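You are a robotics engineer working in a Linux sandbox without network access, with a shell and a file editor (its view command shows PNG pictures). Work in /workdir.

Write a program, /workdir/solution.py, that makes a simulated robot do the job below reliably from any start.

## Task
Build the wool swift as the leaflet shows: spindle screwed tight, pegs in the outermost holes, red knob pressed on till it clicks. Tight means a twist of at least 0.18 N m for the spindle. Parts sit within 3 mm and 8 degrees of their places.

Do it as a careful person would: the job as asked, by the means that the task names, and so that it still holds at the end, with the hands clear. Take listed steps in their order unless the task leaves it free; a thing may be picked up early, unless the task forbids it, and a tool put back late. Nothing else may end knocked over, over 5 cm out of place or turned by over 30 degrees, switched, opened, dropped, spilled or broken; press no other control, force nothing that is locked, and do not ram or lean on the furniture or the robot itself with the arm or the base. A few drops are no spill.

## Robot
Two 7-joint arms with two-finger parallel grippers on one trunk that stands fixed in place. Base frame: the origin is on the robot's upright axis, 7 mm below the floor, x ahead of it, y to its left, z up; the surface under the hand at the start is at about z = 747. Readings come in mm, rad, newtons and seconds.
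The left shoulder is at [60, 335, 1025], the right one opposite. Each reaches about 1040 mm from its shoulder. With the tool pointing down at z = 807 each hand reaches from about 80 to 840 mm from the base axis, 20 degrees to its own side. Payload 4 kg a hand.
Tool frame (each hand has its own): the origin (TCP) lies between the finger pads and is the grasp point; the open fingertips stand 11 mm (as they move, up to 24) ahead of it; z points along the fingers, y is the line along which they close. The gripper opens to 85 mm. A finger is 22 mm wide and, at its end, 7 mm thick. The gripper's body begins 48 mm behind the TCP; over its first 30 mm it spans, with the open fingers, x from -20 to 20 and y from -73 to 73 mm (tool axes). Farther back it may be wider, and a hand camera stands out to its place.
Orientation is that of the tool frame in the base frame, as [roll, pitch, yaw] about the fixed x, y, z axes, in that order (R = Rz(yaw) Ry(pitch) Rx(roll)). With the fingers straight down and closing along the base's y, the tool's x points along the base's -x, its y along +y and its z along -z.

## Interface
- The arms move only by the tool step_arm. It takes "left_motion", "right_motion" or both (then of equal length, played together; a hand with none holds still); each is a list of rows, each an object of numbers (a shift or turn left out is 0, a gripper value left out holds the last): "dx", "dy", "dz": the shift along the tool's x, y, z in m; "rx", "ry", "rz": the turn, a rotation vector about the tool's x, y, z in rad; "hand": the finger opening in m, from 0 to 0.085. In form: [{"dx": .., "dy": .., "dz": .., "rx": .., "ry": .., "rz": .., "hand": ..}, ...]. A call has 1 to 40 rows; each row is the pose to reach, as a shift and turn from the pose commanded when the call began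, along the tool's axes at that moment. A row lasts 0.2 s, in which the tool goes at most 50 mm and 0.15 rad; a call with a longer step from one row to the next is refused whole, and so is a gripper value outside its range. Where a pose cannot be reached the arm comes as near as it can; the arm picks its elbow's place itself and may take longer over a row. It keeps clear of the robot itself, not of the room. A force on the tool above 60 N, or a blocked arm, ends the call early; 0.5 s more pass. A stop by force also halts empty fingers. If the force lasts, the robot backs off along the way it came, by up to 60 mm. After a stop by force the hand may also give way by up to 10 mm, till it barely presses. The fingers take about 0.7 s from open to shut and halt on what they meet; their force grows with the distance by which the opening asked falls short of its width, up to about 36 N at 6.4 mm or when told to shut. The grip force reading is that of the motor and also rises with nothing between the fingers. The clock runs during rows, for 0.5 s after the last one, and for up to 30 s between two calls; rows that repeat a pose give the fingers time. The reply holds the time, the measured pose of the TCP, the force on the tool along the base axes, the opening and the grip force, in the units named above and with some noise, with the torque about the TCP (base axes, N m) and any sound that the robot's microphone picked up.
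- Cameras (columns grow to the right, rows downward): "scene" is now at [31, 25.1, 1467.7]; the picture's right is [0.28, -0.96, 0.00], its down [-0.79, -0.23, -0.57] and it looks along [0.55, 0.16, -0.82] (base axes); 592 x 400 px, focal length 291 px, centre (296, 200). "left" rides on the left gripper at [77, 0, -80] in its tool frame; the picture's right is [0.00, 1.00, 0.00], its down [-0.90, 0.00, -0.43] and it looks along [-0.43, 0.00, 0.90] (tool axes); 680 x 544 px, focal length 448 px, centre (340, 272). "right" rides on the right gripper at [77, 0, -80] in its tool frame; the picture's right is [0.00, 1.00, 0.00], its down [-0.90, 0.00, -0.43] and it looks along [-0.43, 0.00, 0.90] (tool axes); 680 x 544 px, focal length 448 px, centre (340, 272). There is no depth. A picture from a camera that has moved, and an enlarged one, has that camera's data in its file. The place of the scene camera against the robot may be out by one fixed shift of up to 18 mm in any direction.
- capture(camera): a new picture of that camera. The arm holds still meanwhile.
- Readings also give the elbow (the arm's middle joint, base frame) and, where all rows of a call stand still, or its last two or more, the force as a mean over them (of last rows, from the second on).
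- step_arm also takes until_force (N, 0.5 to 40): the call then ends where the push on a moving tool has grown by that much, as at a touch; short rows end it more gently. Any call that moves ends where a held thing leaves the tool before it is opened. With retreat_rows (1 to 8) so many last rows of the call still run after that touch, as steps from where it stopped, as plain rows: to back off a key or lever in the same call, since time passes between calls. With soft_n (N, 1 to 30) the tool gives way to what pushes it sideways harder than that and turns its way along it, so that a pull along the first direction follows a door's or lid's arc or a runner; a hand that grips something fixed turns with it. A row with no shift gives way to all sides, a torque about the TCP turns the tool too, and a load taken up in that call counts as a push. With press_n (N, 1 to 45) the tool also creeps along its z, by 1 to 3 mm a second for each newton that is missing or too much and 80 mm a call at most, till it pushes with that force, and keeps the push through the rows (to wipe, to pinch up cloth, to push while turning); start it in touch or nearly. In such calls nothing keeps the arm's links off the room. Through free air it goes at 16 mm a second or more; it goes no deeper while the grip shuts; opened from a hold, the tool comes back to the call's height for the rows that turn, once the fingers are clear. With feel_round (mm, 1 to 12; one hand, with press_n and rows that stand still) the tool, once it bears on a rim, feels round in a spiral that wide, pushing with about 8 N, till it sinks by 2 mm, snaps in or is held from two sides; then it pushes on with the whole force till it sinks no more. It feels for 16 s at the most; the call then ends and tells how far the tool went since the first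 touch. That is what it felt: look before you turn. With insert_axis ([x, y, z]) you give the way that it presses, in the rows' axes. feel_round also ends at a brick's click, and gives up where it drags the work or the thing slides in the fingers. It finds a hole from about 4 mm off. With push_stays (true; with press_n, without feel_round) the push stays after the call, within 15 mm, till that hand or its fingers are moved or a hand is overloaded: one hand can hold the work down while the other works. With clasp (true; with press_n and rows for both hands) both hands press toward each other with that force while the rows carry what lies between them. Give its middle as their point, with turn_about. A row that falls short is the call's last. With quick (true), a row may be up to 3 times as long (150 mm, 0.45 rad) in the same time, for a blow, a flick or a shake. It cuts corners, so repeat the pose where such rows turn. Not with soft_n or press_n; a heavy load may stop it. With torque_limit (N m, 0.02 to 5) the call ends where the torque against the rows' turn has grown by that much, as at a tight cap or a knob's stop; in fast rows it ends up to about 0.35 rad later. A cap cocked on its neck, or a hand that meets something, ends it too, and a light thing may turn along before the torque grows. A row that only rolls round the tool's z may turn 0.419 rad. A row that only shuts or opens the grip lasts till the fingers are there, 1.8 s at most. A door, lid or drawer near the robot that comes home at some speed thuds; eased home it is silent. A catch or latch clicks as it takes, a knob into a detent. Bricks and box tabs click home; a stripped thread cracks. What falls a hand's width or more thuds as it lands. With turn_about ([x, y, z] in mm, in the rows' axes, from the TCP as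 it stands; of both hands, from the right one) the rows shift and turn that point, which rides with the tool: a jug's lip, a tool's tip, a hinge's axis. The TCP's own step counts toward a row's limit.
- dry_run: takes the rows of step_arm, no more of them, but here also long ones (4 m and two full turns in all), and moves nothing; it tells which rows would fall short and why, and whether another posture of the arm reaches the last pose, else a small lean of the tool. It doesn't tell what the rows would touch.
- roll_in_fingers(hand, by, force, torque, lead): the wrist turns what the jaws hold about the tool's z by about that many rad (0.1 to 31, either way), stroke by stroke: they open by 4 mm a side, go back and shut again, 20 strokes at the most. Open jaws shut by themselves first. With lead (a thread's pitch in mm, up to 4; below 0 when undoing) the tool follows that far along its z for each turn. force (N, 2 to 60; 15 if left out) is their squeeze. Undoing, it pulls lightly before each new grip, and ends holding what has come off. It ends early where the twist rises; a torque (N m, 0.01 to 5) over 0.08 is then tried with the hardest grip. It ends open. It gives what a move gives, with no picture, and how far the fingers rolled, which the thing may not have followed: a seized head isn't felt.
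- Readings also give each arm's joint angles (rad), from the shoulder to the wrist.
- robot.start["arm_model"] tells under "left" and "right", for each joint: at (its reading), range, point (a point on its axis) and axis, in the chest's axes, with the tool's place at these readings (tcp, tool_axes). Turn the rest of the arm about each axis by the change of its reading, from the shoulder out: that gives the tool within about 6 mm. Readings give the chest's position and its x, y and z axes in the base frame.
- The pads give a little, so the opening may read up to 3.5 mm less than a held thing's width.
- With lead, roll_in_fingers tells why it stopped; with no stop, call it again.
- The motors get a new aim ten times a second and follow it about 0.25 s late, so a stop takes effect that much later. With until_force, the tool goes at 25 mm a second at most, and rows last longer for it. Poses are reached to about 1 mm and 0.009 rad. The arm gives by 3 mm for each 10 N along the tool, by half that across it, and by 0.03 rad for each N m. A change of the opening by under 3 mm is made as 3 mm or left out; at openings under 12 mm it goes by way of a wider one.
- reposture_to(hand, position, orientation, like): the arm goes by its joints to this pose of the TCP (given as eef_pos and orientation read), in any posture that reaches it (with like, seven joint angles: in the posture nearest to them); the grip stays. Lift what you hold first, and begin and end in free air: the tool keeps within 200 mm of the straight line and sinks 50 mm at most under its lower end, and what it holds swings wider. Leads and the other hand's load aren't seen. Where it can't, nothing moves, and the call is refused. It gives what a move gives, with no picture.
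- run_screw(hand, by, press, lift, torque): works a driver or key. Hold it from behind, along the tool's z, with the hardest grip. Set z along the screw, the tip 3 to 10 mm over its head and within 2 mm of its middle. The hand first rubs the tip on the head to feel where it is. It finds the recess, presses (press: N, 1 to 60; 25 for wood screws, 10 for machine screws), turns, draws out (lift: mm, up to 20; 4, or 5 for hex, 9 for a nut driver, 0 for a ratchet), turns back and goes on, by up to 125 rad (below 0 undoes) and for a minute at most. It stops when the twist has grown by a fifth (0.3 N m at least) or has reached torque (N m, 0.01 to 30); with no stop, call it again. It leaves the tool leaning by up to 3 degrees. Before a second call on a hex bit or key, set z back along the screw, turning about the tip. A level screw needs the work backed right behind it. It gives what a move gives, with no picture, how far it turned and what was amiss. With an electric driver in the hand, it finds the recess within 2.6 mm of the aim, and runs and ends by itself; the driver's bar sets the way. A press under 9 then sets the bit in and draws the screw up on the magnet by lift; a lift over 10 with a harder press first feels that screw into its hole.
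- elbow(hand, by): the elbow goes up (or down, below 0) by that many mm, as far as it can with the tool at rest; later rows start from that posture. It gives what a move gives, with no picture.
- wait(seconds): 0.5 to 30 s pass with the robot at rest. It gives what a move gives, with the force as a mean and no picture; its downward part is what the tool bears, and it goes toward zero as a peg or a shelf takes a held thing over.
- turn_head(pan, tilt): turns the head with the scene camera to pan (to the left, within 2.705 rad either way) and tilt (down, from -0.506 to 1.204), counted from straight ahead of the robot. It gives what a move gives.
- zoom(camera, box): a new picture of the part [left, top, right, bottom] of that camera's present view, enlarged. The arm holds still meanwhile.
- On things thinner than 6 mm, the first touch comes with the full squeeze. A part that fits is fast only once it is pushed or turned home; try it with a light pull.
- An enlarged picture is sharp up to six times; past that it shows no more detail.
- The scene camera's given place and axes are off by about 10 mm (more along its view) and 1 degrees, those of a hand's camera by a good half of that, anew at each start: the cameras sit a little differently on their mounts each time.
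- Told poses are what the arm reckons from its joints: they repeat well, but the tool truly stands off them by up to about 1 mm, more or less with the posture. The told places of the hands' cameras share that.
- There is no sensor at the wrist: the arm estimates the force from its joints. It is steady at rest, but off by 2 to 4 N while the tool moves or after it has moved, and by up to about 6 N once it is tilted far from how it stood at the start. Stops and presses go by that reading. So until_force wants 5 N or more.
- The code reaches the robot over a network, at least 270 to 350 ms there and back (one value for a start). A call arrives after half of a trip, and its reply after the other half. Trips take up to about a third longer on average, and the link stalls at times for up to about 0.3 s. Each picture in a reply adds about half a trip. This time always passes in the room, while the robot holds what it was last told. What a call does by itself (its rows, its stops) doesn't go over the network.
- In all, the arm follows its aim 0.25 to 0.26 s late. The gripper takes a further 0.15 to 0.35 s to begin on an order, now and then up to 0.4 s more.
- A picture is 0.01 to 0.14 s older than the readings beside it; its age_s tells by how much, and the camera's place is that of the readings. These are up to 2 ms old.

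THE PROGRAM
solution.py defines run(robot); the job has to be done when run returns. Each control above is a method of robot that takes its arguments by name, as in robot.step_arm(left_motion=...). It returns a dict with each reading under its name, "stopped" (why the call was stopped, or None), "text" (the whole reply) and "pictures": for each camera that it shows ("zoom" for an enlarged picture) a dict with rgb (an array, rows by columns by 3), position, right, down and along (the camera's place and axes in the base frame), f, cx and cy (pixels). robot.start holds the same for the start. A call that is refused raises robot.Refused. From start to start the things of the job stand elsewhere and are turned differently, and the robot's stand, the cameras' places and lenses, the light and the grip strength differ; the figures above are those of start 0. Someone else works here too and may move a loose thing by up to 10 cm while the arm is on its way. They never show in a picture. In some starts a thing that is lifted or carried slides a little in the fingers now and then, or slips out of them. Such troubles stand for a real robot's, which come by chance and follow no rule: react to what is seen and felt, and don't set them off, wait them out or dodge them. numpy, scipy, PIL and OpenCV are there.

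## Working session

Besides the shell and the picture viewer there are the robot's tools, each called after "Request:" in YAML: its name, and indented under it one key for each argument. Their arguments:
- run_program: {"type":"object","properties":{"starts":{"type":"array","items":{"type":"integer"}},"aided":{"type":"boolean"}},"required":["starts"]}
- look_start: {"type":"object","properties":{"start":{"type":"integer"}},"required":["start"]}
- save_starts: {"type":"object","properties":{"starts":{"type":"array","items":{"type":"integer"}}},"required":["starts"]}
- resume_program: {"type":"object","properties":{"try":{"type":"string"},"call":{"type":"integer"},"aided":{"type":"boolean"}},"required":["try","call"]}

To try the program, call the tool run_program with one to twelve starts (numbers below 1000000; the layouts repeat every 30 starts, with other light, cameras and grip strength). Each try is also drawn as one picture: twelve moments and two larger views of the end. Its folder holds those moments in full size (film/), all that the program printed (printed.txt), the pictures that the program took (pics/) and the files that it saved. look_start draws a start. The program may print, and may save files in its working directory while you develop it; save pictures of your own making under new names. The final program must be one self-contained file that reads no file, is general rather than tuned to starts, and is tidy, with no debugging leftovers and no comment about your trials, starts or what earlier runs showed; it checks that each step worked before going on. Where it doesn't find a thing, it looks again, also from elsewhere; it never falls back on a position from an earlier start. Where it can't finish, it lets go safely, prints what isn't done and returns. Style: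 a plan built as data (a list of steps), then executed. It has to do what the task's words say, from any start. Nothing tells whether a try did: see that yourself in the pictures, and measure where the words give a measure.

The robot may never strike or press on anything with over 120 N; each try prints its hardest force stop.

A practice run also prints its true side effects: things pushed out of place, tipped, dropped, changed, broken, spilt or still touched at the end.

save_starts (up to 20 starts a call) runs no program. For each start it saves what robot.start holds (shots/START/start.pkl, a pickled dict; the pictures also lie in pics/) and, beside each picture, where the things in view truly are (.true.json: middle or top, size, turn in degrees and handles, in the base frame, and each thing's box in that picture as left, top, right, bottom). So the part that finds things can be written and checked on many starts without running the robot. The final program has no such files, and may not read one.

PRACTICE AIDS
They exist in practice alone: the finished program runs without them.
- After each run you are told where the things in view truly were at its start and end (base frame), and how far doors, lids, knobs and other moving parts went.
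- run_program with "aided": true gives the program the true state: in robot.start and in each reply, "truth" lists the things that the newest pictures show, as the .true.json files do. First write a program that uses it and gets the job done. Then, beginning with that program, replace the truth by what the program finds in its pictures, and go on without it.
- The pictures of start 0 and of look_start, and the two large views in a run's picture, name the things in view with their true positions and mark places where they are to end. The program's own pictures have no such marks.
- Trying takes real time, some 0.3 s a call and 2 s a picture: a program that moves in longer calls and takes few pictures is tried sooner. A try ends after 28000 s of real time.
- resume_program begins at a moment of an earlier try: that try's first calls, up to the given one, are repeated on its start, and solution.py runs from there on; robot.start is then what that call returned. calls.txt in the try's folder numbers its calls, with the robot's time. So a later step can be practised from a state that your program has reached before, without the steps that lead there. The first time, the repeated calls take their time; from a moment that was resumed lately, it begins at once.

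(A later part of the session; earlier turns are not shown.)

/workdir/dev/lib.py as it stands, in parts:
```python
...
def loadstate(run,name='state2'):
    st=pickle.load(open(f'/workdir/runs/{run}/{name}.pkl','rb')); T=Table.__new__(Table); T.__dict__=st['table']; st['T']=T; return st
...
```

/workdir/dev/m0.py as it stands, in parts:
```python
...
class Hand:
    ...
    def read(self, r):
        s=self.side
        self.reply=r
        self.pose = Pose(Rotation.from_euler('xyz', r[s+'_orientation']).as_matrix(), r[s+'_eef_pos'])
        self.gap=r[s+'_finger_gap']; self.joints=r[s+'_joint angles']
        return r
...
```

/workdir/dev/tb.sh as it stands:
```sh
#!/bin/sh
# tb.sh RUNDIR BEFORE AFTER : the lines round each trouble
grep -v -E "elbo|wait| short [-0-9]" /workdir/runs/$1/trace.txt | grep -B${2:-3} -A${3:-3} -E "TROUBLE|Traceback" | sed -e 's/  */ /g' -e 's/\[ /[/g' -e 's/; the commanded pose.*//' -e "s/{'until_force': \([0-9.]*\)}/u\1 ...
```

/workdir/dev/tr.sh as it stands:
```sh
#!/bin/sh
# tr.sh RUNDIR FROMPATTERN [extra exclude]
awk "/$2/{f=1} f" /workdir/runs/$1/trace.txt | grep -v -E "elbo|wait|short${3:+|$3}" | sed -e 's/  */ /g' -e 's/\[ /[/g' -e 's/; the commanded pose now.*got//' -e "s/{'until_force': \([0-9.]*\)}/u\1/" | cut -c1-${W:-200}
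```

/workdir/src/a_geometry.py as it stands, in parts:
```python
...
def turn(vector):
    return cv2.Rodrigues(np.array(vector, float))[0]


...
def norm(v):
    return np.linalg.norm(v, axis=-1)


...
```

```bash
cd /workdir && W=170 dev/tr.sh 036_start58 "STEP" | tail -50; echo; cat runs/036_start58/joints.txt | tail -25
```

```text
4 3 STEP find the parts cpu 0
7 12 turn r [459.8, -510.1, 1016.9] F [0.9, 2.8, 0.7] g 85.0 {'pan': 0.05, 'tilt': 0.9} 
35 77 examine lower arm [514.4 250.6 752.6] True [501.6 251.6 743.3] h-0.2 t0.3 
40 94 step l [464.4, 513.3, 956.8] F [-0.1, -0.8, -1.0] g 85.0 ['the left forearm leant on something, up to 29 N', 'stops so far: 1', 'stopped in row 8 (left hand): the a
40 94 TROUBLE the left hand was stopped: stopped in row 8 (left hand): the arm was blocked; the commanded pose is now the measured one
43 100 step l [459.8, 510.9, 1016.7] F [0.5, 0.8, 0.0] g 85.0 ['the left forearm leant on something, up to 8 N', 'stops so far: 1']
44 105 step r [472.7, 140.8, 1002.4] F [1.2, -0.6, 3.0] g 85.0 ['stops so far: 1']
45 106 step r [472.9, 140.6, 1002.2] F [1.5, -0.5, 3.3] g 85.0 ['stops so far: 1']
46 106 see lower arm FAIL 0.69 [502.4 251. 747. ] h-0.1 t0.0 d [0.8 -0.6 3.7] [0.2 0.2 0.1] 
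47 115 step r [353.9, 165.1, 965.2] F [3.0, -0.5, 0.6] g 85.0 ['stops so far: 1']
49 119 examine lower arm [501.6 251.6 767. ] True [453. 344.8 763.8] h176.0 t0.8 
49 119 Traceback (most recent call last):
 File "solution.py", line 1758, in run
 try: _run0(_Robot(robot))
 ~~~~~^^^^^^^^^^^^^^^
 File "solution.py", line 1646, in run
 if not carry_out(builder, *entry):
 ~~~~~~~~~^^^^^^^^^^^^^^^^^
 File "solution.py", line 1740, in carry_out
 return _carry0(builder, title, st, *arguments)
 File "solution.py", line 1635, in carry_out
 builder.take_stock(keep_load=attempt % 2)
 ~~~~~~~~~~~~~~~~~~^^^^^^^^^^^^^^^^^^^^^^^
 File "solution.py", line 1611, in take_stock
 self.is_on(part)
 ~~~~~~~~~~^^^^^^
 File "solution.py", line 1380, in is_on
 aside, proud, seat = self.misfit(part)
 ~~~~~~~~~~~^^^^^^
 File "solution.py", line 1375, in misfit
 return min(((norm(off[:, :2]).mean(), off[0, 2], seat) for seat in self.seats(part.name)
 for off in [seat.pose.inv @ part.pose @ marks - marks]), key=first)
 File "solution.py", line 1376, in <genexpr>
 for off in [seat.pose.inv @ part.pose @ marks - marks]), key=first)
 ^^^^^^^^^
 File "solution.py", line 258, in <lambda>
 pose = property(lambda self: self.carrier.pose @ self.place if self.carrier else self.place)
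 ~~~~~~~~~~~~~~~~~~^~~~~~~~~~~~
TypeError: unsupported operand type(s) for @: 'NoneType' and 'Pose'

49 119 END cpu 19

17 step_arm l -33 20 -12 88 4 73 111 | 461 509 1018 | 177 412 1420
18 step_arm l 18 11 -33 118 45 42 -82 | 424 100 983 | 134 312 1439
19 elbow l 18 11 -33 118 45 42 -82 | 424 100 984 | 133 312 1439
21 step_arm l -34 20 -12 88 4 72 111 | 459 510 1017 | 174 412 1421
22 step_arm r -72 -31 -65 132 -62 52 71 | 381 -156 983 | -17 -121 1382
23 elbow r -45 -10 -61 132 -34 27 39 | 381 -156 983 | -1 -280 1438
25 step_arm r -43 21 -27 88 10 73 105 | 460 -510 1017 | 166 -439 1417
26 elbow r -28 19 -4 89 1 72 114 | 460 -510 1018 | 180 -399 1422
27 step_arm r 6 5 -32 124 31 27 -46 | 430 -130 981 | 96 -332 1444
28 step_arm r 6 5 -31 124 32 27 -47 | 431 -131 982 | 94 -333 1444
30 step_arm r 18 36 -49 88 37 40 -17 | 459 150 988 | 294 -264 1368
31 elbow r 34 29 -20 89 7 34 6 | 459 151 989 | 230 -222 1394
33 step_arm r -5 62 -61 67 9 56 72 | 560 84 951 | 425 -370 1230
34 elbow r 14 48 -11 69 -41 64 102 | 560 84 950 | 365 -258 1306
36 step_arm r -16 19 12 89 -4 72 118 | 459 -510 1016 | 193 -375 1422
37 step_arm r -16 19 12 89 -4 72 118 | 459 -510 1017 | 192 -374 1422
38 step_arm l -52 15 -11 109 -29 66 116 | 406 445 992 | 121 417 1432
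40 step_arm l -53 45 -16 74 -22 92 135 | 464 513 957 | 235 572 1321
41 wait r -16 19 12 89 -4 72 118 | 458 -510 1016 | 192 -375 1422
42 wait r -16 19 12 89 -4 72 118 | 458 -510 1016 | 192 -375 1422
43 step_arm l -31 20 -10 88 3 73 111 | 460 511 1017 | 179 409 1421
44 step_arm r 35 29 -9 84 -17 42 44 | 473 141 1002 | 231 -218 1392
45 step_arm r 35 29 -9 84 -17 43 44 | 473 141 1002 | 232 -218 1392
47 step_arm r 114 34 58 111 -3 12 -38 | 354 165 965 | -30 -107 1370
48 elbow r 79 25 6 110 71 29 -104 | 354 165 965 | 99 -157 1406
```

```bash
cd /workdir && dev/tb.sh 036_start52 6 6; echo; dev/tb.sh 036_start57 8 5; grep -n "" runs/036_start57/joints.txt | awk -F: '{print $2}' | awk '$1>100 && $1<135'
```

```text
78 202 STEP lay the base where there is room cpu 36
78 202 site [485. 75. 740.] h15.0 t0.0 [] table 740.0 [7, 7] [12. 0.5 -13.7]
78 202 pick base
82 224 see base ok 0.76 [548.8 17.9 740. ] h113.1 t0.0 d [-0.3 -0.3 -0.5] [-0.4 0.7 -0. ] 
85 232 step l [535.8, 50.4, 777.5] F [0.5, -0.8, 1.0] g 52.4 u8 ["stopped in row 18 (left hand): touch
86 234 step l [536.4, 50.4, 777.3] F [0.0, -0.1, 0.1] g 52.4 u8 ["stopped in row 3 (left hand): touch
86 234 TROUBLE the left fingers met something on their way down
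91 243 see block ok 1.00 [479.6 -277.1 740. ] h-114.4 t0.0 d [-0.1 -0.3 0. ] [0. 0. -0.] 
91 243 examine block [479.7 -276.8 760. ] True [479.6 -277.1 740. ] h-114.4 t0.0 
94 248 see base FAIL 0.00 [540.9 21.1 740. ] h113.1 t0.0 d [-7.9 3.2 0. ] [0. 0. -0.] 
96 254 examine base [548.8 17.9 760. ] True [528.9 -41.9 739.6] h112.9 t0.5 
101 265 see upper arm ok 1.00 [557.5 448.7 740. ] h4.6 t0.0 d [0.2 0.4 -0. ] [0.3 0. -0. ] 
101 265 examine upper arm [557.2 448.4 760. ] True [557.5 448.7 740. ] h4.6 t0.0 

134 333 see spindle HELD ok 0.86 [427.4 71.6 782.2] h-150.3 t4.6 d [0.1 -0. -0.4] [-0. 0.1 -0. ] 
134 333 see base ok 0.99 [426.3 164.6 743.7] h-149.9 t0.0 d [0.5 -1. -0. ] [0. 0. 0.4] 
134 333 see foot ok 1.00 [426.5 164.6 743.7] h-60.1 t0.0 d [0.2 0.1 -0. ] [0. 0. -0.2] 
141 346 step r [431.6, 158.0, 804.9] F [0.1, 0.3, 2.4] g 38.0 u6 ["stopped in row 13 (right hand): touch
142 348 step r [431.6, 158.0, 804.9] F [0.2, 0.5, 2.5] g 38.0 u6 ["stopped in row 4 (right hand): touch
142 348 inserted [431.6 158. 804.9] h120.1 t44.7 [1.2 -0. ]
148 360 see base ok 0.99 [430.6 165.3 744. ] h-150.2 t0.0 d [4.1 0.6 0.4] [0. 0. -0.3] 
151 365 step r [322.8, 104.3, 861.3] F [-0.7, -1.1, -0.8] g 52.0 u8 ['stops so far: 1', "stopped in row 2 (right hand): the arm was blocked (arm near the robot's body)
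151 365 TROUBLE the right hand was stopped: stopped in row 2 (right hand): the arm was blocked (arm near the robot's body)
154 372 step r [459.5, -510.1, 1016.6] F [0.3, -0.1, 0.3] g 52.0 ['stops so far: 1']
156 378 step l [403.8, 209.0, 1023.1] F [0.7, 2.3, -1.5] g 85.2 ['stops so far: 1']
157 378 see base ok 1.00 [428.3 166.1 743.7] h-150.4 t0.0 d [-2.3 0.9 -0.3] [0. 0. -0.1] 
157 378 examine base [430.6 165.3 763.7] True [428.3 166.1 743.7] h-150.4 t0.0 
158 382 step l [459.9, 509.6, 1015.0] F [0.1, -0.7, -1.2] g 85.2 ['stops so far: 1']
101 step_arm l 55 45 -4 78 3 56 -14 | 363 -141 840 | 236 90 1322
103 step_arm l 55 45 -4 78 3 56 -14 | 363 -141 840 | 236 90 1322
104 step_arm l 55 45 -4 78 3 56 -14 | 363 -141 840 | 236 90 1322
105 step_arm l 55 45 -4 79 3 56 -14 | 362 -141 840 | 235 90 1323
106 step_arm l 55 51 -4 81 4 48 -15 | 362 -141 769 | 252 65 1290
107 step_arm l 55 51 -4 81 4 48 -15 | 362 -141 769 | 252 65 1290
108 step_arm l 55 48 -4 80 4 52 -14 | 361 -141 800 | 245 76 1305
109 step_arm l 26 29 -10 123 10 29 17 | 353 135 807 | 247 244 1392
111 step_arm l 11 30 -11 122 11 29 30 | 398 214 803 | 270 296 1388
112 step_arm l 11 32 -10 122 12 27 29 | 398 213 792 | 279 292 1382
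113 step_arm l 11 34 -10 123 12 23 29 | 399 214 777 | 292 289 1374
114 step_arm l 12 34 -9 123 13 23 29 | 399 213 776 | 292 286 1373
115 step_arm l 12 34 -9 123 13 23 29 | 398 213 776 | 293 287 1372
116 step_arm l 8 24 -14 119 9 37 32 | 398 213 851 | 231 312 1409
117 step_arm l -7 27 10 98 -31 74 -45 | 459 287 951 | 251 360 1398
118 step_arm l -7 27 10 98 -31 75 -45 | 459 287 951 | 252 360 1398
120 step_arm l -32 20 -12 89 2 73 96 | 460 490 1012 | 179 412 1420
121 step_arm l -35 20 -14 88 5 72 110 | 460 510 1017 | 174 416 1421
122 step_arm r -12 53 22 81 -40 91 -12 | 491 -369 849 | 388 -409 1277
123 step_arm r -12 55 23 80 -41 92 -19 | 492 -362 841 | 396 -407 1266
124 elbow r -15 54 17 80 -38 89 -21 | 493 -362 841 | 389 -425 1270
126 step_arm r -15 54 17 80 -38 89 -21 | 493 -362 841 | 389 -425 1270
127 step_arm r -16 61 16 80 -40 84 -18 | 493 -362 772 | 413 -436 1227
128 step_arm r -16 61 16 80 -40 83 -18 | 493 -363 771 | 413 -437 1228
129 step_arm r -16 61 16 80 -40 83 -18 | 493 -362 771 | 413 -435 1229
130 step_arm r -16 58 16 81 -39 85 -20 | 492 -362 802 | 401 -431 1249
131 step_arm r -8 42 -12 95 -33 66 45 | 461 -144 882 | 338 -374 1337
132 step_arm r 5 54 -35 90 -18 44 105 | 429 68 835 | 396 -305 1276
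133 elbow r 17 49 -15 91 -39 51 120 | 430 68 835 | 365 -245 1302
```

View /workdir/runs/036_start58/film.png

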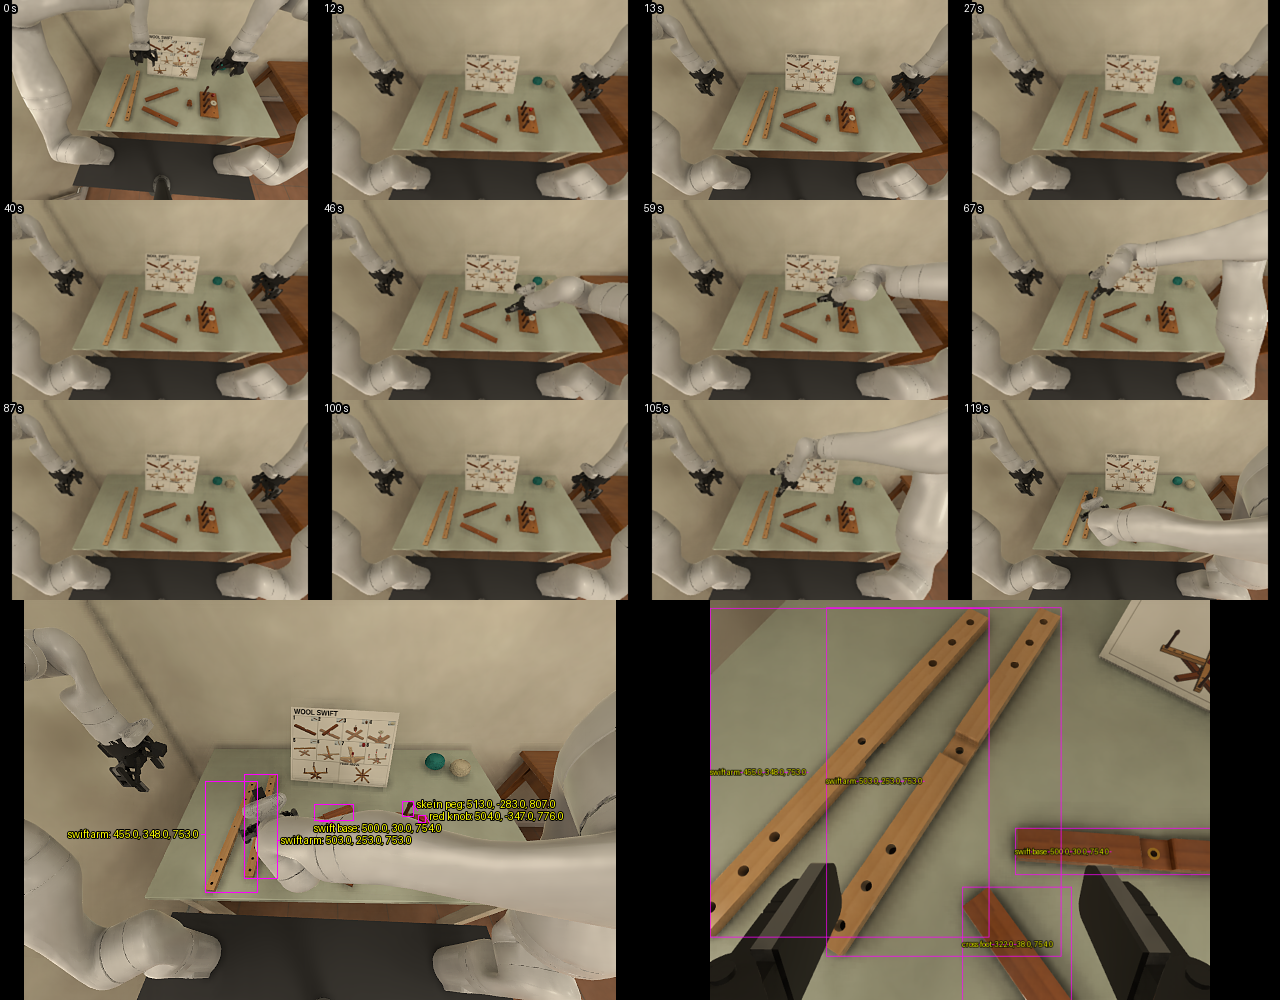

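```bash
cd /workdir && ls runs/036_start58 runs/036_start58/film runs/036_start58/pics | head -80; sed -n 36,44p runs/036_start58/calls.txt | cut -c1-600; grep -E "^4[03] " runs/036_start58/trace.txt
```

```text
runs/036_start58:
calls.txt
checks.pkl
film
film.png
fit_046_lowerarm.jpg
joints.txt
pics
printed.txt
solution.py
trace.txt
trouble40.pkl

runs/036_start58/film:
00_0s.png
01_12s.png
02_13s.png
03_27s.png
04_40s.png
05_46s.png
06_59s.png
07_67s.png
08_87s.png
09_100s.png
10_105s.png
11_119s.png

runs/036_start58/pics:
000_left.json
000_left.png
000_right.json
000_right.png
000_scene.json
000_scene.png
002_left.json
002_left.png
004_right.json
004_right.png
010_scene.json
010_scene.png
011_zoom.json
011_zoom.png
012_zoom.json
012_zoom.png
013_zoom.json
013_zoom.png
014_zoom.json
014_zoom.png
015_zoom.json
015_zoom.png
019_left.json
019_left.png
025_left.json
025_left.png
031_right.json
031_right.png
038_right.json
038_right.png
042_right.json
042_right.png
046_right.json
046_right.png
051_left.json
051_left.png
061_right.json
061_right.png
065_right.json
065_right.png
36 87.4 s step_arm
37 88.4 s step_arm
38 91.0 s step_arm
39 91.4 s capture
40 94.5 s step_arm
41 95.8 s wait
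42 97.1 s wait
43 99.8 s step_arm
44 105.2 s step_arm
40 94     step l [464.4, 513.3, 956.8] F [-0.1, -0.8, -1.0] g 85.0  ['the left forearm leant on something, up to 29 N', 'stops so far: 1', 'stopped in row 8 (left hand): the arm was blocked; the commanded pose is now the measured one']
40 94 TROUBLE the left hand was stopped: stopped in row 8 (left hand): the arm was blocked; the commanded pose is now the measured one
43 100     step l [459.8, 510.9, 1016.7] F [0.5, 0.8, 0.0] g 85.0  ['the left forearm leant on something, up to 8 N', 'stops so far: 1']
```

```bash
cd /workdir && cat dev/lib.py && cat dev/mont.py && ls shots | head -60 | tr '\n' ' ' && ls shots/28 shots/28/pics && python - <<'E'
import pickle,numpy as np
s=pickle.load(open('shots/28/start.pkl','rb'))
print(s['arm_model'])
E
```

```text
import sys,pickle,glob,os,json,functools
sys.path.insert(0,'/workdir/dev')
SRC=''.join(open(f).read() for f in sorted(glob.glob('/workdir/src/*.py')))
SRC=SRC.replace("    return Match(pose, (0.15","    globals()['LAST'] = dict(swell=swell[0], n=len(points), off=offsets, cl=clarity, pts=points)\n    return Match(pose, (0.15")
exec(compile(SRC,'all','exec'))
from mont import mont
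np.set_printoptions(precision=2,suppress=True,linewidth=200)
def records(pattern):
    for d in sorted(glob.glob('/workdir/runs/'+pattern)):
        if not os.path.exists(d+'/checks.pkl'): continue
        pics=sorted((f for f in glob.glob(d+'/pics/*.png') if '/000_' not in f),key=lambda f:int(os.path.basename(f).split('_')[0]))
        with open(d+'/checks.pkl','rb') as f:
            while True:
                try: r=pickle.load(f)
                except EOFError: break
                r['run']=os.path.basename(d); r['file']=pics[r['pic']] if r['pic']<len(pics) else None
                if r['file']: yield r
@functools.lru_cache(40)
def _pic(f):
    j=json.load(open(f[:-4]+'.json')); j['rgb']=cv2.imread(f)[...,::-1]; return j
P=lambda p: p and Pose(*p)
CC=lambda cs: [Cover(P(p),b,d) for p,b,d in cs]
def mkview(r):
    j=_pic(r['file']); v=View(j); v.rgb=j['rgb']; v.eye=P(r['eye']); v.table_tint=r['tint']; v.covers=CC(r['vcov']); return v
def err(r,pose):
    sh=KIT[r['name']]
    return min((pose@sh.middle-t['centre'] for t in r['truth']),key=norm,default=np.full(3,np.nan))
def draw(v,shape,pose,covers=(),im=None,k=2):
    if im is None: im=cv2.resize(v.rgb[...,::-1],None,fx=k,fy=k,interpolation=cv2.INTER_CUBIC)
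    p,n,r=outline(shape,pose,v,covers)
    if len(p):
        o,c=find_edges(v,p,n,r,shape.tint,2)
        for q,ok in zip(v.project(p),(abs(o)<1.6)&(c>.25)):
            cv2.circle(im,tuple(np.round(((q+.5)*k-.5)*8).astype(int)),8,(0,255,0) if ok else (255,0,255),-1,cv2.LINE_AA,3)
    return im
def crop(im,v,p,w=400,h=None,k=2):
    c=(v.project(np.array(p))+.5)*k
    return cv2.getRectSubPix(im,(w,h or w),tuple(map(float,np.round(c)+.5)))
def label(im,t): cv2.putText(im,t,(3,14),0,.5,(0,255,255),1,cv2.LINE_AA); return im
def tile(ims,cols,out='/workdir/tmp/m.png'):
    ims=ims+[0*ims[0]]*(-len(ims)%cols)
    cv2.imwrite(out,np.vstack([np.hstack(ims[i:i+cols]) for i in range(0,len(ims),cols)]))
def loadstate(run,name='state2'):
    st=pickle.load(open(f'/workdir/runs/{run}/{name}.pkl','rb')); T=Table.__new__(Table); T.__dict__=st['table']; st['T']=T; return st
def picview(run,name,st=None,tint=None):
    j=_pic(f'/workdir/runs/{run}/pics/{name}.png'); v=View(j); v.rgb=j['rgb']; v.table_tint=v.greenest_tint() if tint is None else tint
    if st and name[-4:] in('left','ight'):
        m,t,_=st['hands'][name[-1:]=='t' and name[-2]=='h']; v.table_tint=np.median(t,0)
        if m: v.eye=v.eye.nudged(np.median(m,0))
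    return v
def picof(run,call):
    """the name of the picture taken in that call"""
    import re
    n=[int(l.split()[0]) for l in open(f'/workdir/runs/{run}/calls.txt') if re.search(r' s (capture|zoom)',l)]
    pics=sorted((f for f in glob.glob(f'/workdir/runs/{run}/pics/*.png') if '/000_' not in f),key=lambda f:int(os.path.basename(f).split('_')[0]))
    return [os.path.basename(p)[:-4] for c,p in zip(n,pics) if c<=call][-2:]
import sys,cv2,numpy as np,os
def mont(files,out,cols=3,scale=1.0):
    ims=[]
    for f in files:
        im=cv2.imread(f) if isinstance(f,str) else f.copy()
        if isinstance(f,str): cv2.putText(im,os.path.basename(f),(5,18),0,0.6,(0,255,255),2)
        ims.append(im)
    H=max(i.shape[0] for i in ims);W=max(i.shape[1] for i in ims)
    rows=(len(ims)+cols-1)//cols
    M=np.zeros((rows*H,cols*W,3),np.uint8)
    for k,i in enumerate(ims): M[k//cols*H:k//cols*H+i.shape[0],k%cols*W:k%cols*W+i.shape[1]]=i
    if scale!=1: M=cv2.resize(M,None,fx=scale,fy=scale,interpolation=cv2.INTER_AREA)
    cv2.imwrite(out,M)
if __name__=='__main__':
    mont(sys.argv[4:],sys.argv[1],int(sys.argv[2]),float(sys.argv[3]))
0 1 10 11 12 13 14 15 16 17 18 19 2 20 21 22 23 24 25 26 27 28 29 3 30 31 32 33 34 35 36 37 38 39 4 40 41 42 43 44 45 46 47 48 49 5 6 7 8 9 shots/28:
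pics
start.pkl

shots/28/pics:
000_left.json
000_left.png
000_left.true.json
000_right.json
000_right.png
000_right.true.json
000_scene.json
000_scene.png
000_scene.true.json
{'left': {'at': [0.43214, 0.39863, -0.21939, 1.32767, 0.08447, 1.42384, 2.4953], 'range': [[-3.05433, 3.05433], [-2.19911, 2.19911], [-3.05433, 3.05433], [0.03491, 2.53073], [-3.05433, 3.05433], [-2.04204, 2.04204], [-3.05433, 3.05433]], 'point': [[60.0, 330.0, -128.4], [62.3, 334.9, 0.0], [139.1, 306.5, 193.9], [209.4, 267.2, 388.3], [370.2, 137.7, 358.5], [453.7, 74.4, 343.0], [453.5, 74.0, 175.6]], 'axis': [[0.0, 0.0, -1.0], [0.4188, 0.9081, 0.0], [0.3524, -0.1625, 0.9216], [0.5909, 0.8023, -0.0845], [0.7892, -0.5966, -0.1458], [0.6029, 0.7978, -0.0011], [-0.0001, -0.0012, -1.0]], 'slides': [False, False, False, False, False, False, False], 'tcp': [453.5, 73.8, 33.5], 'tool_axes': [[-1.0, 0.0008, 0.0001], [0.0008, 1.0, -0.0013], [-0.0001, -0.0012, -1.0]]}, 'right': {'at': [0.10524, 0.64944, 0.83619, 1.30202, -0.47525, 1.38928, -2.43089], 'range': [[-3.05433, 3.05433], [-2.19911, 2.19911], [-3.05433, 3.05433], [0.03491, 2.53073], [-3.05433, 3.05433], [-2.04204, 2.04204], [-3.05433, 3.05433]], 'point': [[60.0, -330.0, -128.4], [60.6, -335.3, 0.0], [187.8, -328.3, 167.5], [317.6, -310.3, 332.2], [476.5, -439.2, 292.0], [555.7, -506.9, 273.0], [556.1, -506.7, 105.5]], 'axis': [[0.0, 0.0, 1.0], [-0.105, 0.9945, 0.0], [-0.6014, -0.0635, -0.7964], [0.5173, 0.7287, -0.4488], [-0.7467, 0.6406, 0.1794], [0.6513, 0.7588, 0.0014], [-0.0019, -0.0003, 1.0]], 'slides': [False, False, False, False, False, False, False], 'tcp': [556.4, -506.7, -36.5], 'tool_axes': [[-1.0, -0.0013, -0.0019], [-0.0013, 1.0, 0.0003], [0.0019, 0.0003, -1.0]]}}
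```

```bash
cd /workdir && python dev/mont.py tmp/m.png 5 0.62 $(for i in $(seq 0 29); do ls shots/$i/pics/*scene.png; done)
```

```text
(no output)
```

View /workdir/tmp/m.png

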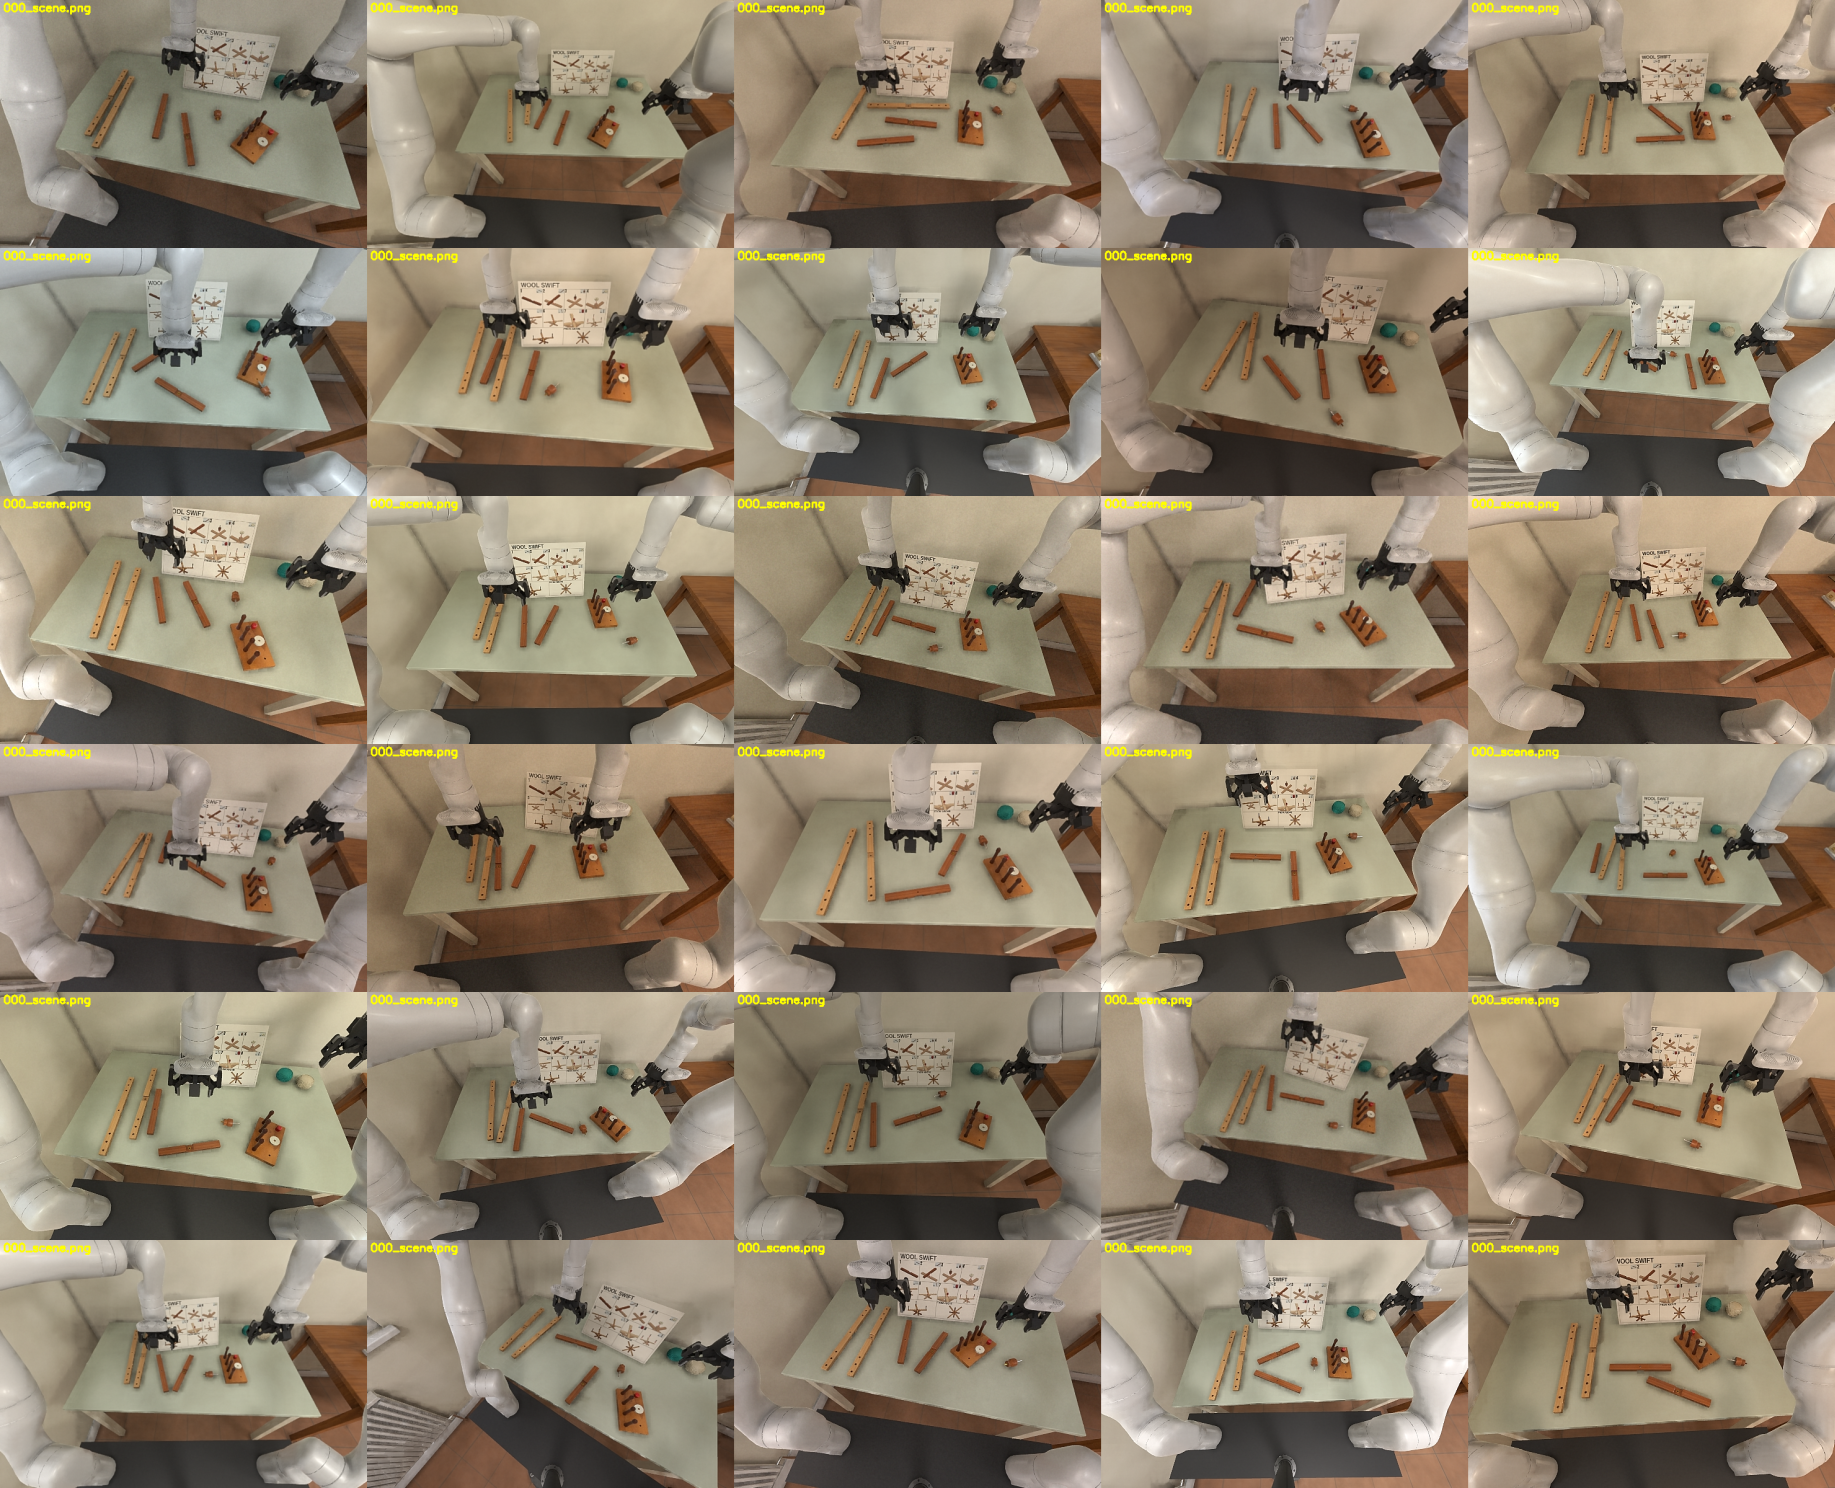

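```bash
cd /workdir && cat > dev/fk.py <<'E'
_AM=pickle.load(open('/workdir/shots/28/start.pkl','rb'))['arm_model']
def fk(side,q):
    m=_AM[side]; pts=np.array(m['point']+[m['tcp']]); ax=np.array(m['axis']); d=np.radians(q)-m['at']
    for i in range(7):
        R=turn(ax[i]*d[i]); pts[i+1:]=(pts[i+1:]-pts[i])@R.T+pts[i]; ax[i+1:]=ax[i+1:]@R.T
    return pts+(0,0,1024.7)
def jointlog(run):
    for l in open(f'/workdir/runs/{run}/joints.txt'):
        w=l.split(); yield int(w[0]),w[1],{'l':'left','r':'right'}[w[2]],np.array(w[3:10],float)
E
cat > tmp/w.py <<'E'
exec(open('dev/lib.py').read()); exec(open('dev/fk.py').read())
np.set_printoptions(precision=0)
print(fk('left',[-53,45,-16,74,-22,92,135])[[3,5,6,7]])
st=loadstate('036_start58','trouble40'); T=st['T']
def corners(T):
    c=np.argwhere(T.inset>0).astype(np.float32); r=cv2.minAreaRect(c); return cv2.boxPoints(r)*5+T.LOW, np.array(r[1])*5, r[2]
print(T.bounds, corners(T))
for n,name,side,q in jointlog('036_start57'):
    if 146<=n<=152: print(n,name,side,q,fk(side,q)[[3,5,7]].ravel())
seen={}
for d in sorted(glob.glob('runs/*/state2.pkl')):
    run=d.split('/')[1]
    if not os.path.exists(f'runs/{run}/joints.txt'): continue
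    T=loadstate(run)['T']
    if not hasattr(T,'inset'): continue
    P_=[(side,fk(side,q)) for n,name,side,q in jointlog(run)]
    L=np.array([p[5] for s,p in P_ if s=='left']); A=np.array([p[5] for s,p in P_]); E=np.array([p[3] for s,p in P_ if s=='left'])
    k=np.argmin(norm(A[:,:2]))
    seen[int(run.split('start')[1])%30]=(run,T.bounds[0][:2],T.bounds[1][:2],corners(T)[1],round(corners(T)[2]),'wy',round(L[:,1].max()),'ey',round(E[:,1].max()),'wx',round(A[:,0].max()),'near',A[k])
for k in sorted(seen): print(k,*seen[k])
E
python tmp/w.py
```

```text
[[ 234.  570. 1323.]
 [ 465.  728. 1181.]
 [ 465.  611. 1061.]
 [ 465.  511.  960.]]
(array([ 205., -725.,  747.]), array([970., 580., 747.])) (array([[ 199.,  559.],
       [ 248., -739.],
       [ 979., -712.],
       [ 930.,  587.]]), array([ 732., 1300.]), 2.1610796451568604)
146 elbow right [107.  37.  45. 126. -24.  -5. 159.] [  -8.  -82. 1358.  149.    4. 1099.  321.  104.  863.]
147 step_arm right [107.  37.  45. 126. -24.  -5. 159.] [  -8.  -82. 1358.  149.    4. 1099.  321.  104.  863.]
149 step_arm right [107.  37.  45. 126. -24.  -5. 159.] [  -8.  -82. 1358.  149.    4. 1099.  321.  104.  863.]
150 step_arm right [106.  37.  44. 126. -27.  -5. 162.] [  -4.  -81. 1358.  151.    3. 1098.  322.  102.  859.]
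151 step_arm right [106.  37.  44. 126. -27.  -5. 162.] [  -4.  -81. 1358.  151.    3. 1098.  322.  102.  859.]
152 wait right [106.  37.  44. 126. -27.  -5. 162.] [  -4.  -81. 1358.  151.    3. 1098.  322.  102.  859.]
2 026_start2 [ 210. -735.] [1060.  640.] [1316.  717.] 83 wy 516 ey 475 wx 711 near [ 247.   54. 1270.]
3 034_start3 [ 205. -670.] [1015.  645.] [ 733. 1301.] 4 wy 784 ey 589 wx 667 near [ 134.  104. 1175.]
4 035_start4 [ 285. -715.] [1030.  590.] [1293.  727.] 88 wy 605 ey 475 wx 655 near [ 185.  108. 1203.]
5 021_start5 [ 265. -620.] [1005.  690.] [1310.  740.] 90 wy 516 ey 449 wx 643 near [ 199.   52. 1295.]
6 027_start6 [ 230. -660.] [1050.  695.] [1339.  775.] 87 wy 648 ey 545 wx 607 near [ 190.   56. 1253.]
8 025_start8 [ 175. -690.] [970. 650.] [1304.  730.] 86 wy 512 ey 383 wx 518 near [ 242.  -33. 1239.]
9 034_start9 [ 360. -695.] [1135.  635.] [1302.  745.] 87 wy 723 ey 513 wx 687 near [ 264.   22. 1106.]
10 035_start10 [ 200. -545.] [1030.  800.] [ 727. 1291.] 7 wy 788 ey 588 wx 651 near [ 150. -128. 1260.]
11 035_start11 [ 285. -665.] [1035.  640.] [1293.  723.] 88 wy 641 ey 621 wx 701 near [ 264.  182. 1165.]
12 027_start12 [ 240. -585.] [990. 735.] [1320.  750.] 90 wy 781 ey 568 wx 622 near [  41.  155. 1117.]
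13 034_start13 [ 300. -675.] [1075.  625.] [ 723. 1292.] 3 wy 724 ey 525 wx 656 near [ 168.  -16. 1278.]
14 035_start14 [ 260. -705.] [1065.  620.] [ 724. 1281.] 5 wy 639 ey 468 wx 717 near [ 215.  -41. 1282.]
15 035_start15 [ 200. -705.] [1035.  650.] [1291.  725.] 83 wy 642 ey 620 wx 653 near [ 127.  -76. 1192.]
17 035_start17 [ 240. -655.] [995. 645.] [ 726. 1297.] 2 wy 627 ey 450 wx 599 near [ 154.   27. 1122.]
18 035_start18 [ 220. -710.] [965. 595.] [1287.  716.] 88 wy 635 ey 468 wx 578 near [  51.  -94. 1268.]
20 035_start20 [ 180. -730.] [965. 605.] [1297.  725.] 86 wy 624 ey 667 wx 647 near [  64.   58. 1254.]
21 033_start21 [ 190. -800.] [1005.  525.] [1280.  710.] 83 wy 526 ey 470 wx 679 near [ 201.  -29. 1261.]
22 036_start52 [ 270. -610.] [1045.  690.] [ 724. 1289.] 3 wy 678 ey 605 wx 662 near [ 204.   -3. 1280.]
24 036_start54 [ 240. -625.] [1025.  705.] [1296.  730.] 86 wy 691 ey 561 wx 675 near [ 139.    7. 1100.]
25 036_start55 [ 265. -695.] [1020.  625.] [1301.  728.] 88 wy 594 ey 476 wx 632 near [ 204.   25. 1110.]
27 036_start57 [ 210. -640.] [990. 695.] [1302.  726.] 87 wy 718 ey 742 wx 637 near [ 147.    3. 1007.]
```

```bash
cd /workdir && cat > tmp/w.py <<'E'
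exec(open('dev/lib.py').read()); exec(open('dev/fk.py').read())
np.set_printoptions(precision=0)
import re
for run in ['036_start57','035_start20','035_start11','035_start15','036_start52','036_start54','034_start3']:
    steps=[(int(l.split()[0]),l.split('STEP')[1][:25].strip()) for l in open(f'runs/{run}/trace.txt') if 'STEP' in l]
    J=[(n,name,side,q,fk(side,q)) for n,name,side,q in jointlog(run) if side=='left']
    last=-9
    for k,(n,name,side,q,p) in enumerate(J):
        if p[3,1]>555:
            if k-last>3:
                print(run,[s for c,s in steps if c<=n][-1])
                for j in J[k-1:k+2]: print('  ',j[0],j[1][:4],j[3],j[4][[3,5,7]].ravel())
            last=k
E
python tmp/w.py; cat dev/plan.py
```

```text
036_start57 find the parts cpu 0
   29 step [  48.   20.   -1.  121.   56.   59. -134.] [ 160.  227. 1420.  284.   72. 1176.  439.  227.  957.]
   31 step [  82. -100.   47.  118.   71.   87.    6.] [  10.  742.  956.  222.  659. 1173.  414.  549.  957.]
   32 elbo [ 67. -72.  78. 118.  48.  50.  30.] [ -86.  701. 1161.  225.  659. 1176.  419.  550.  960.]
035_start20 find the parts cpu 0
   41 elbo [ -62.  -10. -105.  112.  -13.   51.    7.] [  11.  266. 1438.  230.   82. 1308.  285.   25. 1009.]
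   43 step [-67.  53. -96.  87.  53.  97.  66.] [ 178.  641. 1283.  461.  509. 1324.  459.  509. 1015.]
   44 elbo [-36.  21. -17.  88.   6.  73. 108.] [ 177.  422. 1418.  464.  509. 1321.  459.  505. 1012.]
035_start20 find the parts cpu 0
   46 elbo [ -34.   -9. -112.  123.   27.   43.  -83.] [  -7.  302. 1439.   64.   58. 1254.  212.   17.  985.]
   48 step [ -64.   62. -107.   87.   61.  107.   59.] [ 209.  667. 1228.  464.  508. 1322.  459.  507. 1012.]
   49 elbo [-46.  23. -32.  87.  13.  74. 103.] [ 167.  450. 1413.  464.  510. 1326.  461.  512. 1016.]
035_start20 find the parts cpu 0
   51 elbo [-114.   -8. -155.  120.   34.   41.  -80.] [  69.  267. 1441.  260.  106. 1250.  408.  148.  982.]
   53 step [-67.  42. -81.  87.  42.  87.  76.] [ 158.  589. 1342.  461.  507. 1325.  458.  510. 1016.]
   54 elbo [-47.  23. -34.  87.  13.  74. 102.] [ 165.  452. 1413.  463.  506. 1328.  463.  505. 1019.]
035_start11 screw the spindle in tig
   247 elbo [ -2.  42.  14.  72. -19.  55.  36.] [ 342.  345. 1336.  622.  421. 1213.  697.  402.  914.]
   249 step [-55.  55. -37.  85. -22.  39.  95.] [ 251.  614. 1269.  503.  637. 1083.  655.  484.  861.]
   250 elbo [-45.  50. -19.  85. -44.  46. 111.] [ 283.  561. 1297.  508.  633. 1089.  663.  476.  872.]
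035_start11 screw the spindle in tig
   403 step [ -6.  42.   7.  71. -14.  54.  32.] [ 340.  365. 1337.  624.  425. 1215.  703.  403.  917.]
   405 step [-56.  56. -41.  85. -18.  39.  92.] [ 248.  621. 1264.  508.  630. 1086.  657.  469.  868.]
   406 elbo [-41.  49. -12.  85. -50.  49. 114.] [ 295.  542. 1302.  509.  633. 1090.  664.  476.  872.]
035_start11 screw the spindle in tig
   564 step [ -5.  42.   8.  71. -14.  54.  32.] [ 341.  360. 1337.  624.  420. 1215.  703.  401.  917.]
   566 step [-56.  55. -39.  84. -20.  39.  93.] [ 246.  618. 1269.  505.  641. 1093.  662.  490.  873.]
   567 elbo [-41.  49. -11.  85. -50.  49. 114.] [ 295.  542. 1302.  506.  637. 1089.  661.  485.  869.]
035_start11 screw the spindle in tig
   722 step [ -5.  42.   9.  71. -15.  55.  34.] [ 341.  360. 1337.  624.  425. 1216.  699.  405.  916.]
   724 step [-56.  55. -39.  85. -21.  39.  95.] [ 246.  618. 1269.  503.  637. 1089.  657.  481.  871.]
   725 elbo [-39.  48.  -7.  86. -54.  51. 117.] [ 299.  531. 1307.  501.  637. 1091.  658.  483.  873.]
035_start11 screw the spindle in tig
   868 elbo [  0.  42.  18.  72. -23.  56.  38.] [ 343.  336. 1336.  621.  422. 1217.  697.  400.  918.]
   870 step [-53.  53. -34.  85. -28.  40. 100.] [ 256.  601. 1281.  506.  632. 1093.  663.  478.  875.]
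   871 elbo [-41.  49. -10.  86. -52.  49. 115.] [ 295.  542. 1302.  500.  639. 1084.  658.  487.  865.]
035_start15 cross the foot over the
   121 step [ 79.   4.  26. 121.  35.  50. -91.] [  72.  300. 1444.  227.   92. 1266.  374.  136.  997.]
   123 step [108. -48.  87.  90.  48.  92.  70.] [ 166.  620. 1311.  460.  508. 1328.  461.  508. 1018.]
   124 elbo [145. -19. 170.  89.   3.  72. 114.] [ 182.  393. 1423.  457.  511. 1328.  459.  510. 1018.]
036_start52 find the parts cpu 0
   53 step [ 56.   3.  11. 120.  36.  53. -96.] [  78.  314. 1445.  261.  124. 1274.  399.  195. 1006.]
   55 step [108. -45.  92.  90.  45.  89.  74.] [ 162.  605. 1327.  462.  511. 1323.  460.  511. 1014.]
   56 elbo [127. -22. 143.  89.  14.  73. 104.] [ 166.  443. 1416.  461.  510. 1329.  463.  513. 1019.]
036_start54 find the parts cpu 0
   88 step [-37.   3. -13. 114.  -8.  50.  29.] [  73.  347. 1445.  332.  453. 1303.  412.  449. 1004.]
   90 step [-84.  34. -38. 113. -33.  49. 119.] [  78.  561. 1376.  272.  659. 1149.  425.  504.  929.]
   91 elbo [-71.  30. -19. 113. -44.  56. 129.] [ 122.  529. 1390.  274.  661. 1148.  429.  504.  930.]
034_start3 find the parts cpu 0
   38 step [-59.  12. -13. 108. -30.  64. 106.] [ 100.  407. 1437.  298.  594. 1281.  407.  488. 1012.]
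   40 step [-64.  43. -17.  76. -25.  90. 130.] [ 180.  589. 1334.  382.  784. 1192.  439.  572.  975.]
   41 elbo [-58.  42.  -7.  76. -30.  92. 134.] [ 204.  571. 1338.  387.  782. 1192.  444.  570.  974.]
"""offline planner check: no vision, perfect robot"""
exec(open('/workdir/dev/lib.py').read())
import time
class Fake:
    class Refused(Exception): pass
    def __init__(s,k):
        s.start=pickle.load(open(f'/workdir/shots/{k}/start.pkl','rb')); s.t=0
        s.pose={h:Pose(Rotation.from_euler('xyz',s.start[h+'_orientation']).as_matrix(),s.start[h+'_eef_pos']) for h in('left','right')}
        s.mount={h:s.pose[h].inv@View(s.start['pictures'][h]).eye for h in s.pose}; s.gap=dict(left=85,right=85); s.b=None; s.width=30
    def reply(s):
        r={'text':'rose to the torque','stopped':None,'fingers rolled':28}
        for h,p in s.pose.items():
            H=s.b and getattr(s.b,h)
            r.update({h+'_orientation':Rotation.from_matrix(p.R).as_euler('xyz'),h+'_eef_pos':p.p,h+'_finger_gap':s.gap[h],
              h+'_joint angles':np.radians([0,30,0,90,0,60,-H.sign*H.posture(p)[2] if H else 145]),h+'_elbow':H.wrist_and_elbow(p)[1] if H else 0})
        return r
    def step_arm(s,**kw):
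        for h in s.pose:
            m=kw.get(h+'_motion')
            if m and 'hand' in m[-1]: s.gap[h]=m[-1]['hand']*1000 or s.width
            elif m: s.t+=len(m)*.2+1; v=list(m[-1].values()); s.pose[h]=s.pose[h]@Pose(turn(v[3:]),np.array(v[:3])*1000)
        return dict(s.reply(),heard='snap' if kw.get('press_n',0)>30 else '')
    def capture(s,camera):
        e=s.pose[camera]@s.mount[camera]
        return dict(pictures={camera:dict(s.start['pictures'][camera],position=e.p,right=e.x,down=e.y,along=e.z)})
    def __getattr__(s,n): return lambda **k: s.reply()
Bench.check=lambda *a,**k: True
def tool_in_picture(*a): return Match()
_c=Handler.close_on
def _close(s,hand,tool,width): hand.robot.width=width; _c(s,hand,tool,width)
Handler.close_on=_close
NOTE=[]
_l=Handler.lay_down
def _lay(s,hand,goals):
    if hand.load.name!='base': NOTE.append('relay '+hand.load.name)
    _l(s,hand,goals)
Handler.lay_down=_lay
_r=Bench.routes
def _routes(s,hand,goal):
    first=True
    for r in _r(s,hand,goal):
        if len(r)==3 and first: NOTE.append('via:%s'%(hand.load and hand.load.name)); first=False
        yield r
Bench.routes=_routes
_i=Builder.insert
def _ins(s,hand,seat,j):
    if hand.load.name=='spindle': NOTE.append('lean%s%.0f'%(hand.side[0],180-(seat.pose@hand.load.place.inv).tilt))
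    _i(s,hand,seat,j)
Builder.insert=_ins
def setup(k):
    r=Fake(k); b=Builder(r); r.b=b
    T=[t for kk in (k,k+30) for c in('scene','left','right') if os.path.exists(f'/workdir/shots/{kk}') for t in json.load(open(f'/workdir/shots/{kk}/pics/000_{c}.true.json'))['things']]
    T0=json.load(open(f'/workdir/shots/{k}/pics/000_scene.true.json'))['things']
    g=lambda n,f=lambda t:True:[t for t in T if t['name']==n and f(t)][0]
    z=g('swift base')['foot_top_z'][0]
    v=View(r.start['pictures']['scene']); v.table_tint=np.median(top_view(v,(400,-300),(700,400),z,10)[0].reshape(-1,3),0) if k==9 else v.greenest_tint(); b.table=Table([v],z)
    for n,t in dict(base=g('swift base'),foot=g('cross foot'),**{'lower arm':g('swift arm',lambda t:t['tilt']<90),'upper arm':g('swift arm',lambda t:t['tilt']>90)}).items():
        b.parts[n].place=level((*t['centre'][:2],z),t['yaw'])
    t=g('drilled block'); bl=level((*t['centre'][:2],z),t['yaw']); pg=np.mean([t['centre'] for t in T0 if t['name']=='skein peg'],0)
    b.parts['block'].place=bl if (bl.inv@pg)[0]<0 else bl.spun(180)
    for n,p in PLACES_ON_BLOCK.items(): b.parts[n].place,b.parts[n].carrier=Pose(p=p),b.parts['block']
    t=g('spindle'); b.parts['spindle'].place=level((*t['centre'][:2],z),t['yaw'])@SPINDLE.resting(90)
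    L=[t for t in T if t['name']=='leaflet']
    lp=level((*L[0]['centre'][:2],z),L[0]['yaw']+90) if L else level((b.table.bounds[0][0]+570,-30,z),0)
    c=[lp@(x,y,h) for x in range(-100,260,15) for y in range(-225,226,15) for h in range(10,300,20) if h<30+2.2*(x+100) and (abs(y)==225 or h>min(275,2.2*(x+100)-10))]
    c+=[np.array(t['centre'])+(x,y,h) for t in T0 if t['name']=='wool ball' for x in(-35,0,35) for y in(-45,0,45) for h in (0,40,80)]
    b.table.clutter=np.array(c)
    for h in b.hands: b.park(h)
    return b
def topview(b,k):
    im=np.zeros((330,470,3),np.uint8)+30
    f=lambda p:(int(235-p[1]/3.2),int(325-p[0]/3.2))
    g=np.array([(x,y,0) for x in range(100,1100,3) for y in range(-760,760,3)])
    for p in g[b.table.bears(g)]: cv2.circle(im,f(p),1,(80,95,80),-1)
    for p in b.table.clutter: cv2.circle(im,f(p),1,(255,int(p[2]-740)%256,255),-1)
    for n,P_ in b.parts.items():
        for p in P_.skin: cv2.circle(im,f(p),1,(0,0,255) if n in('spindle','knob') else (255,255,255) if P_.shape.is_round else (0,200,255) if 'arm' in n else (255,100,0) if n=='base' else (0,100,200),-1)
    for h in b.hands: cv2.polylines(im,[np.array([f(p) for p in [h.pose.p,*h.wrist_and_elbow(h.pose),h.shoulder]])],False,(0,255,0),2)
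    return label(im,str(k))
def play(k,b=None):
    NOTE.clear(); t0=time.process_time()
    try: b=b or setup(k)
    except IndexError: return '%d no truth'%k
    for title,step,*a in PLAN[1:]:
        try: step(b,*a)
        except Trouble as e: NOTE.append('FAIL %s: %s'%(title[:16],e)); break
    cv2.imwrite('/workdir/tmp/top%d.png'%k,topview(b,k))
    return '%d site %s h%.0f cpu %.0f t %.0f %s'%(k,b.base.pose.p[:2].round(),b.base.pose.heading,time.process_time()-t0,b.left.robot.t,' '.join(NOTE))
if __name__=='__main__':
    from multiprocessing import Pool
    ks=[int(a) for a in sys.argv[1:]] or range(30)
    with Pool(2) as p:
        for l in p.imap(play,ks): print(l,flush=True)
```

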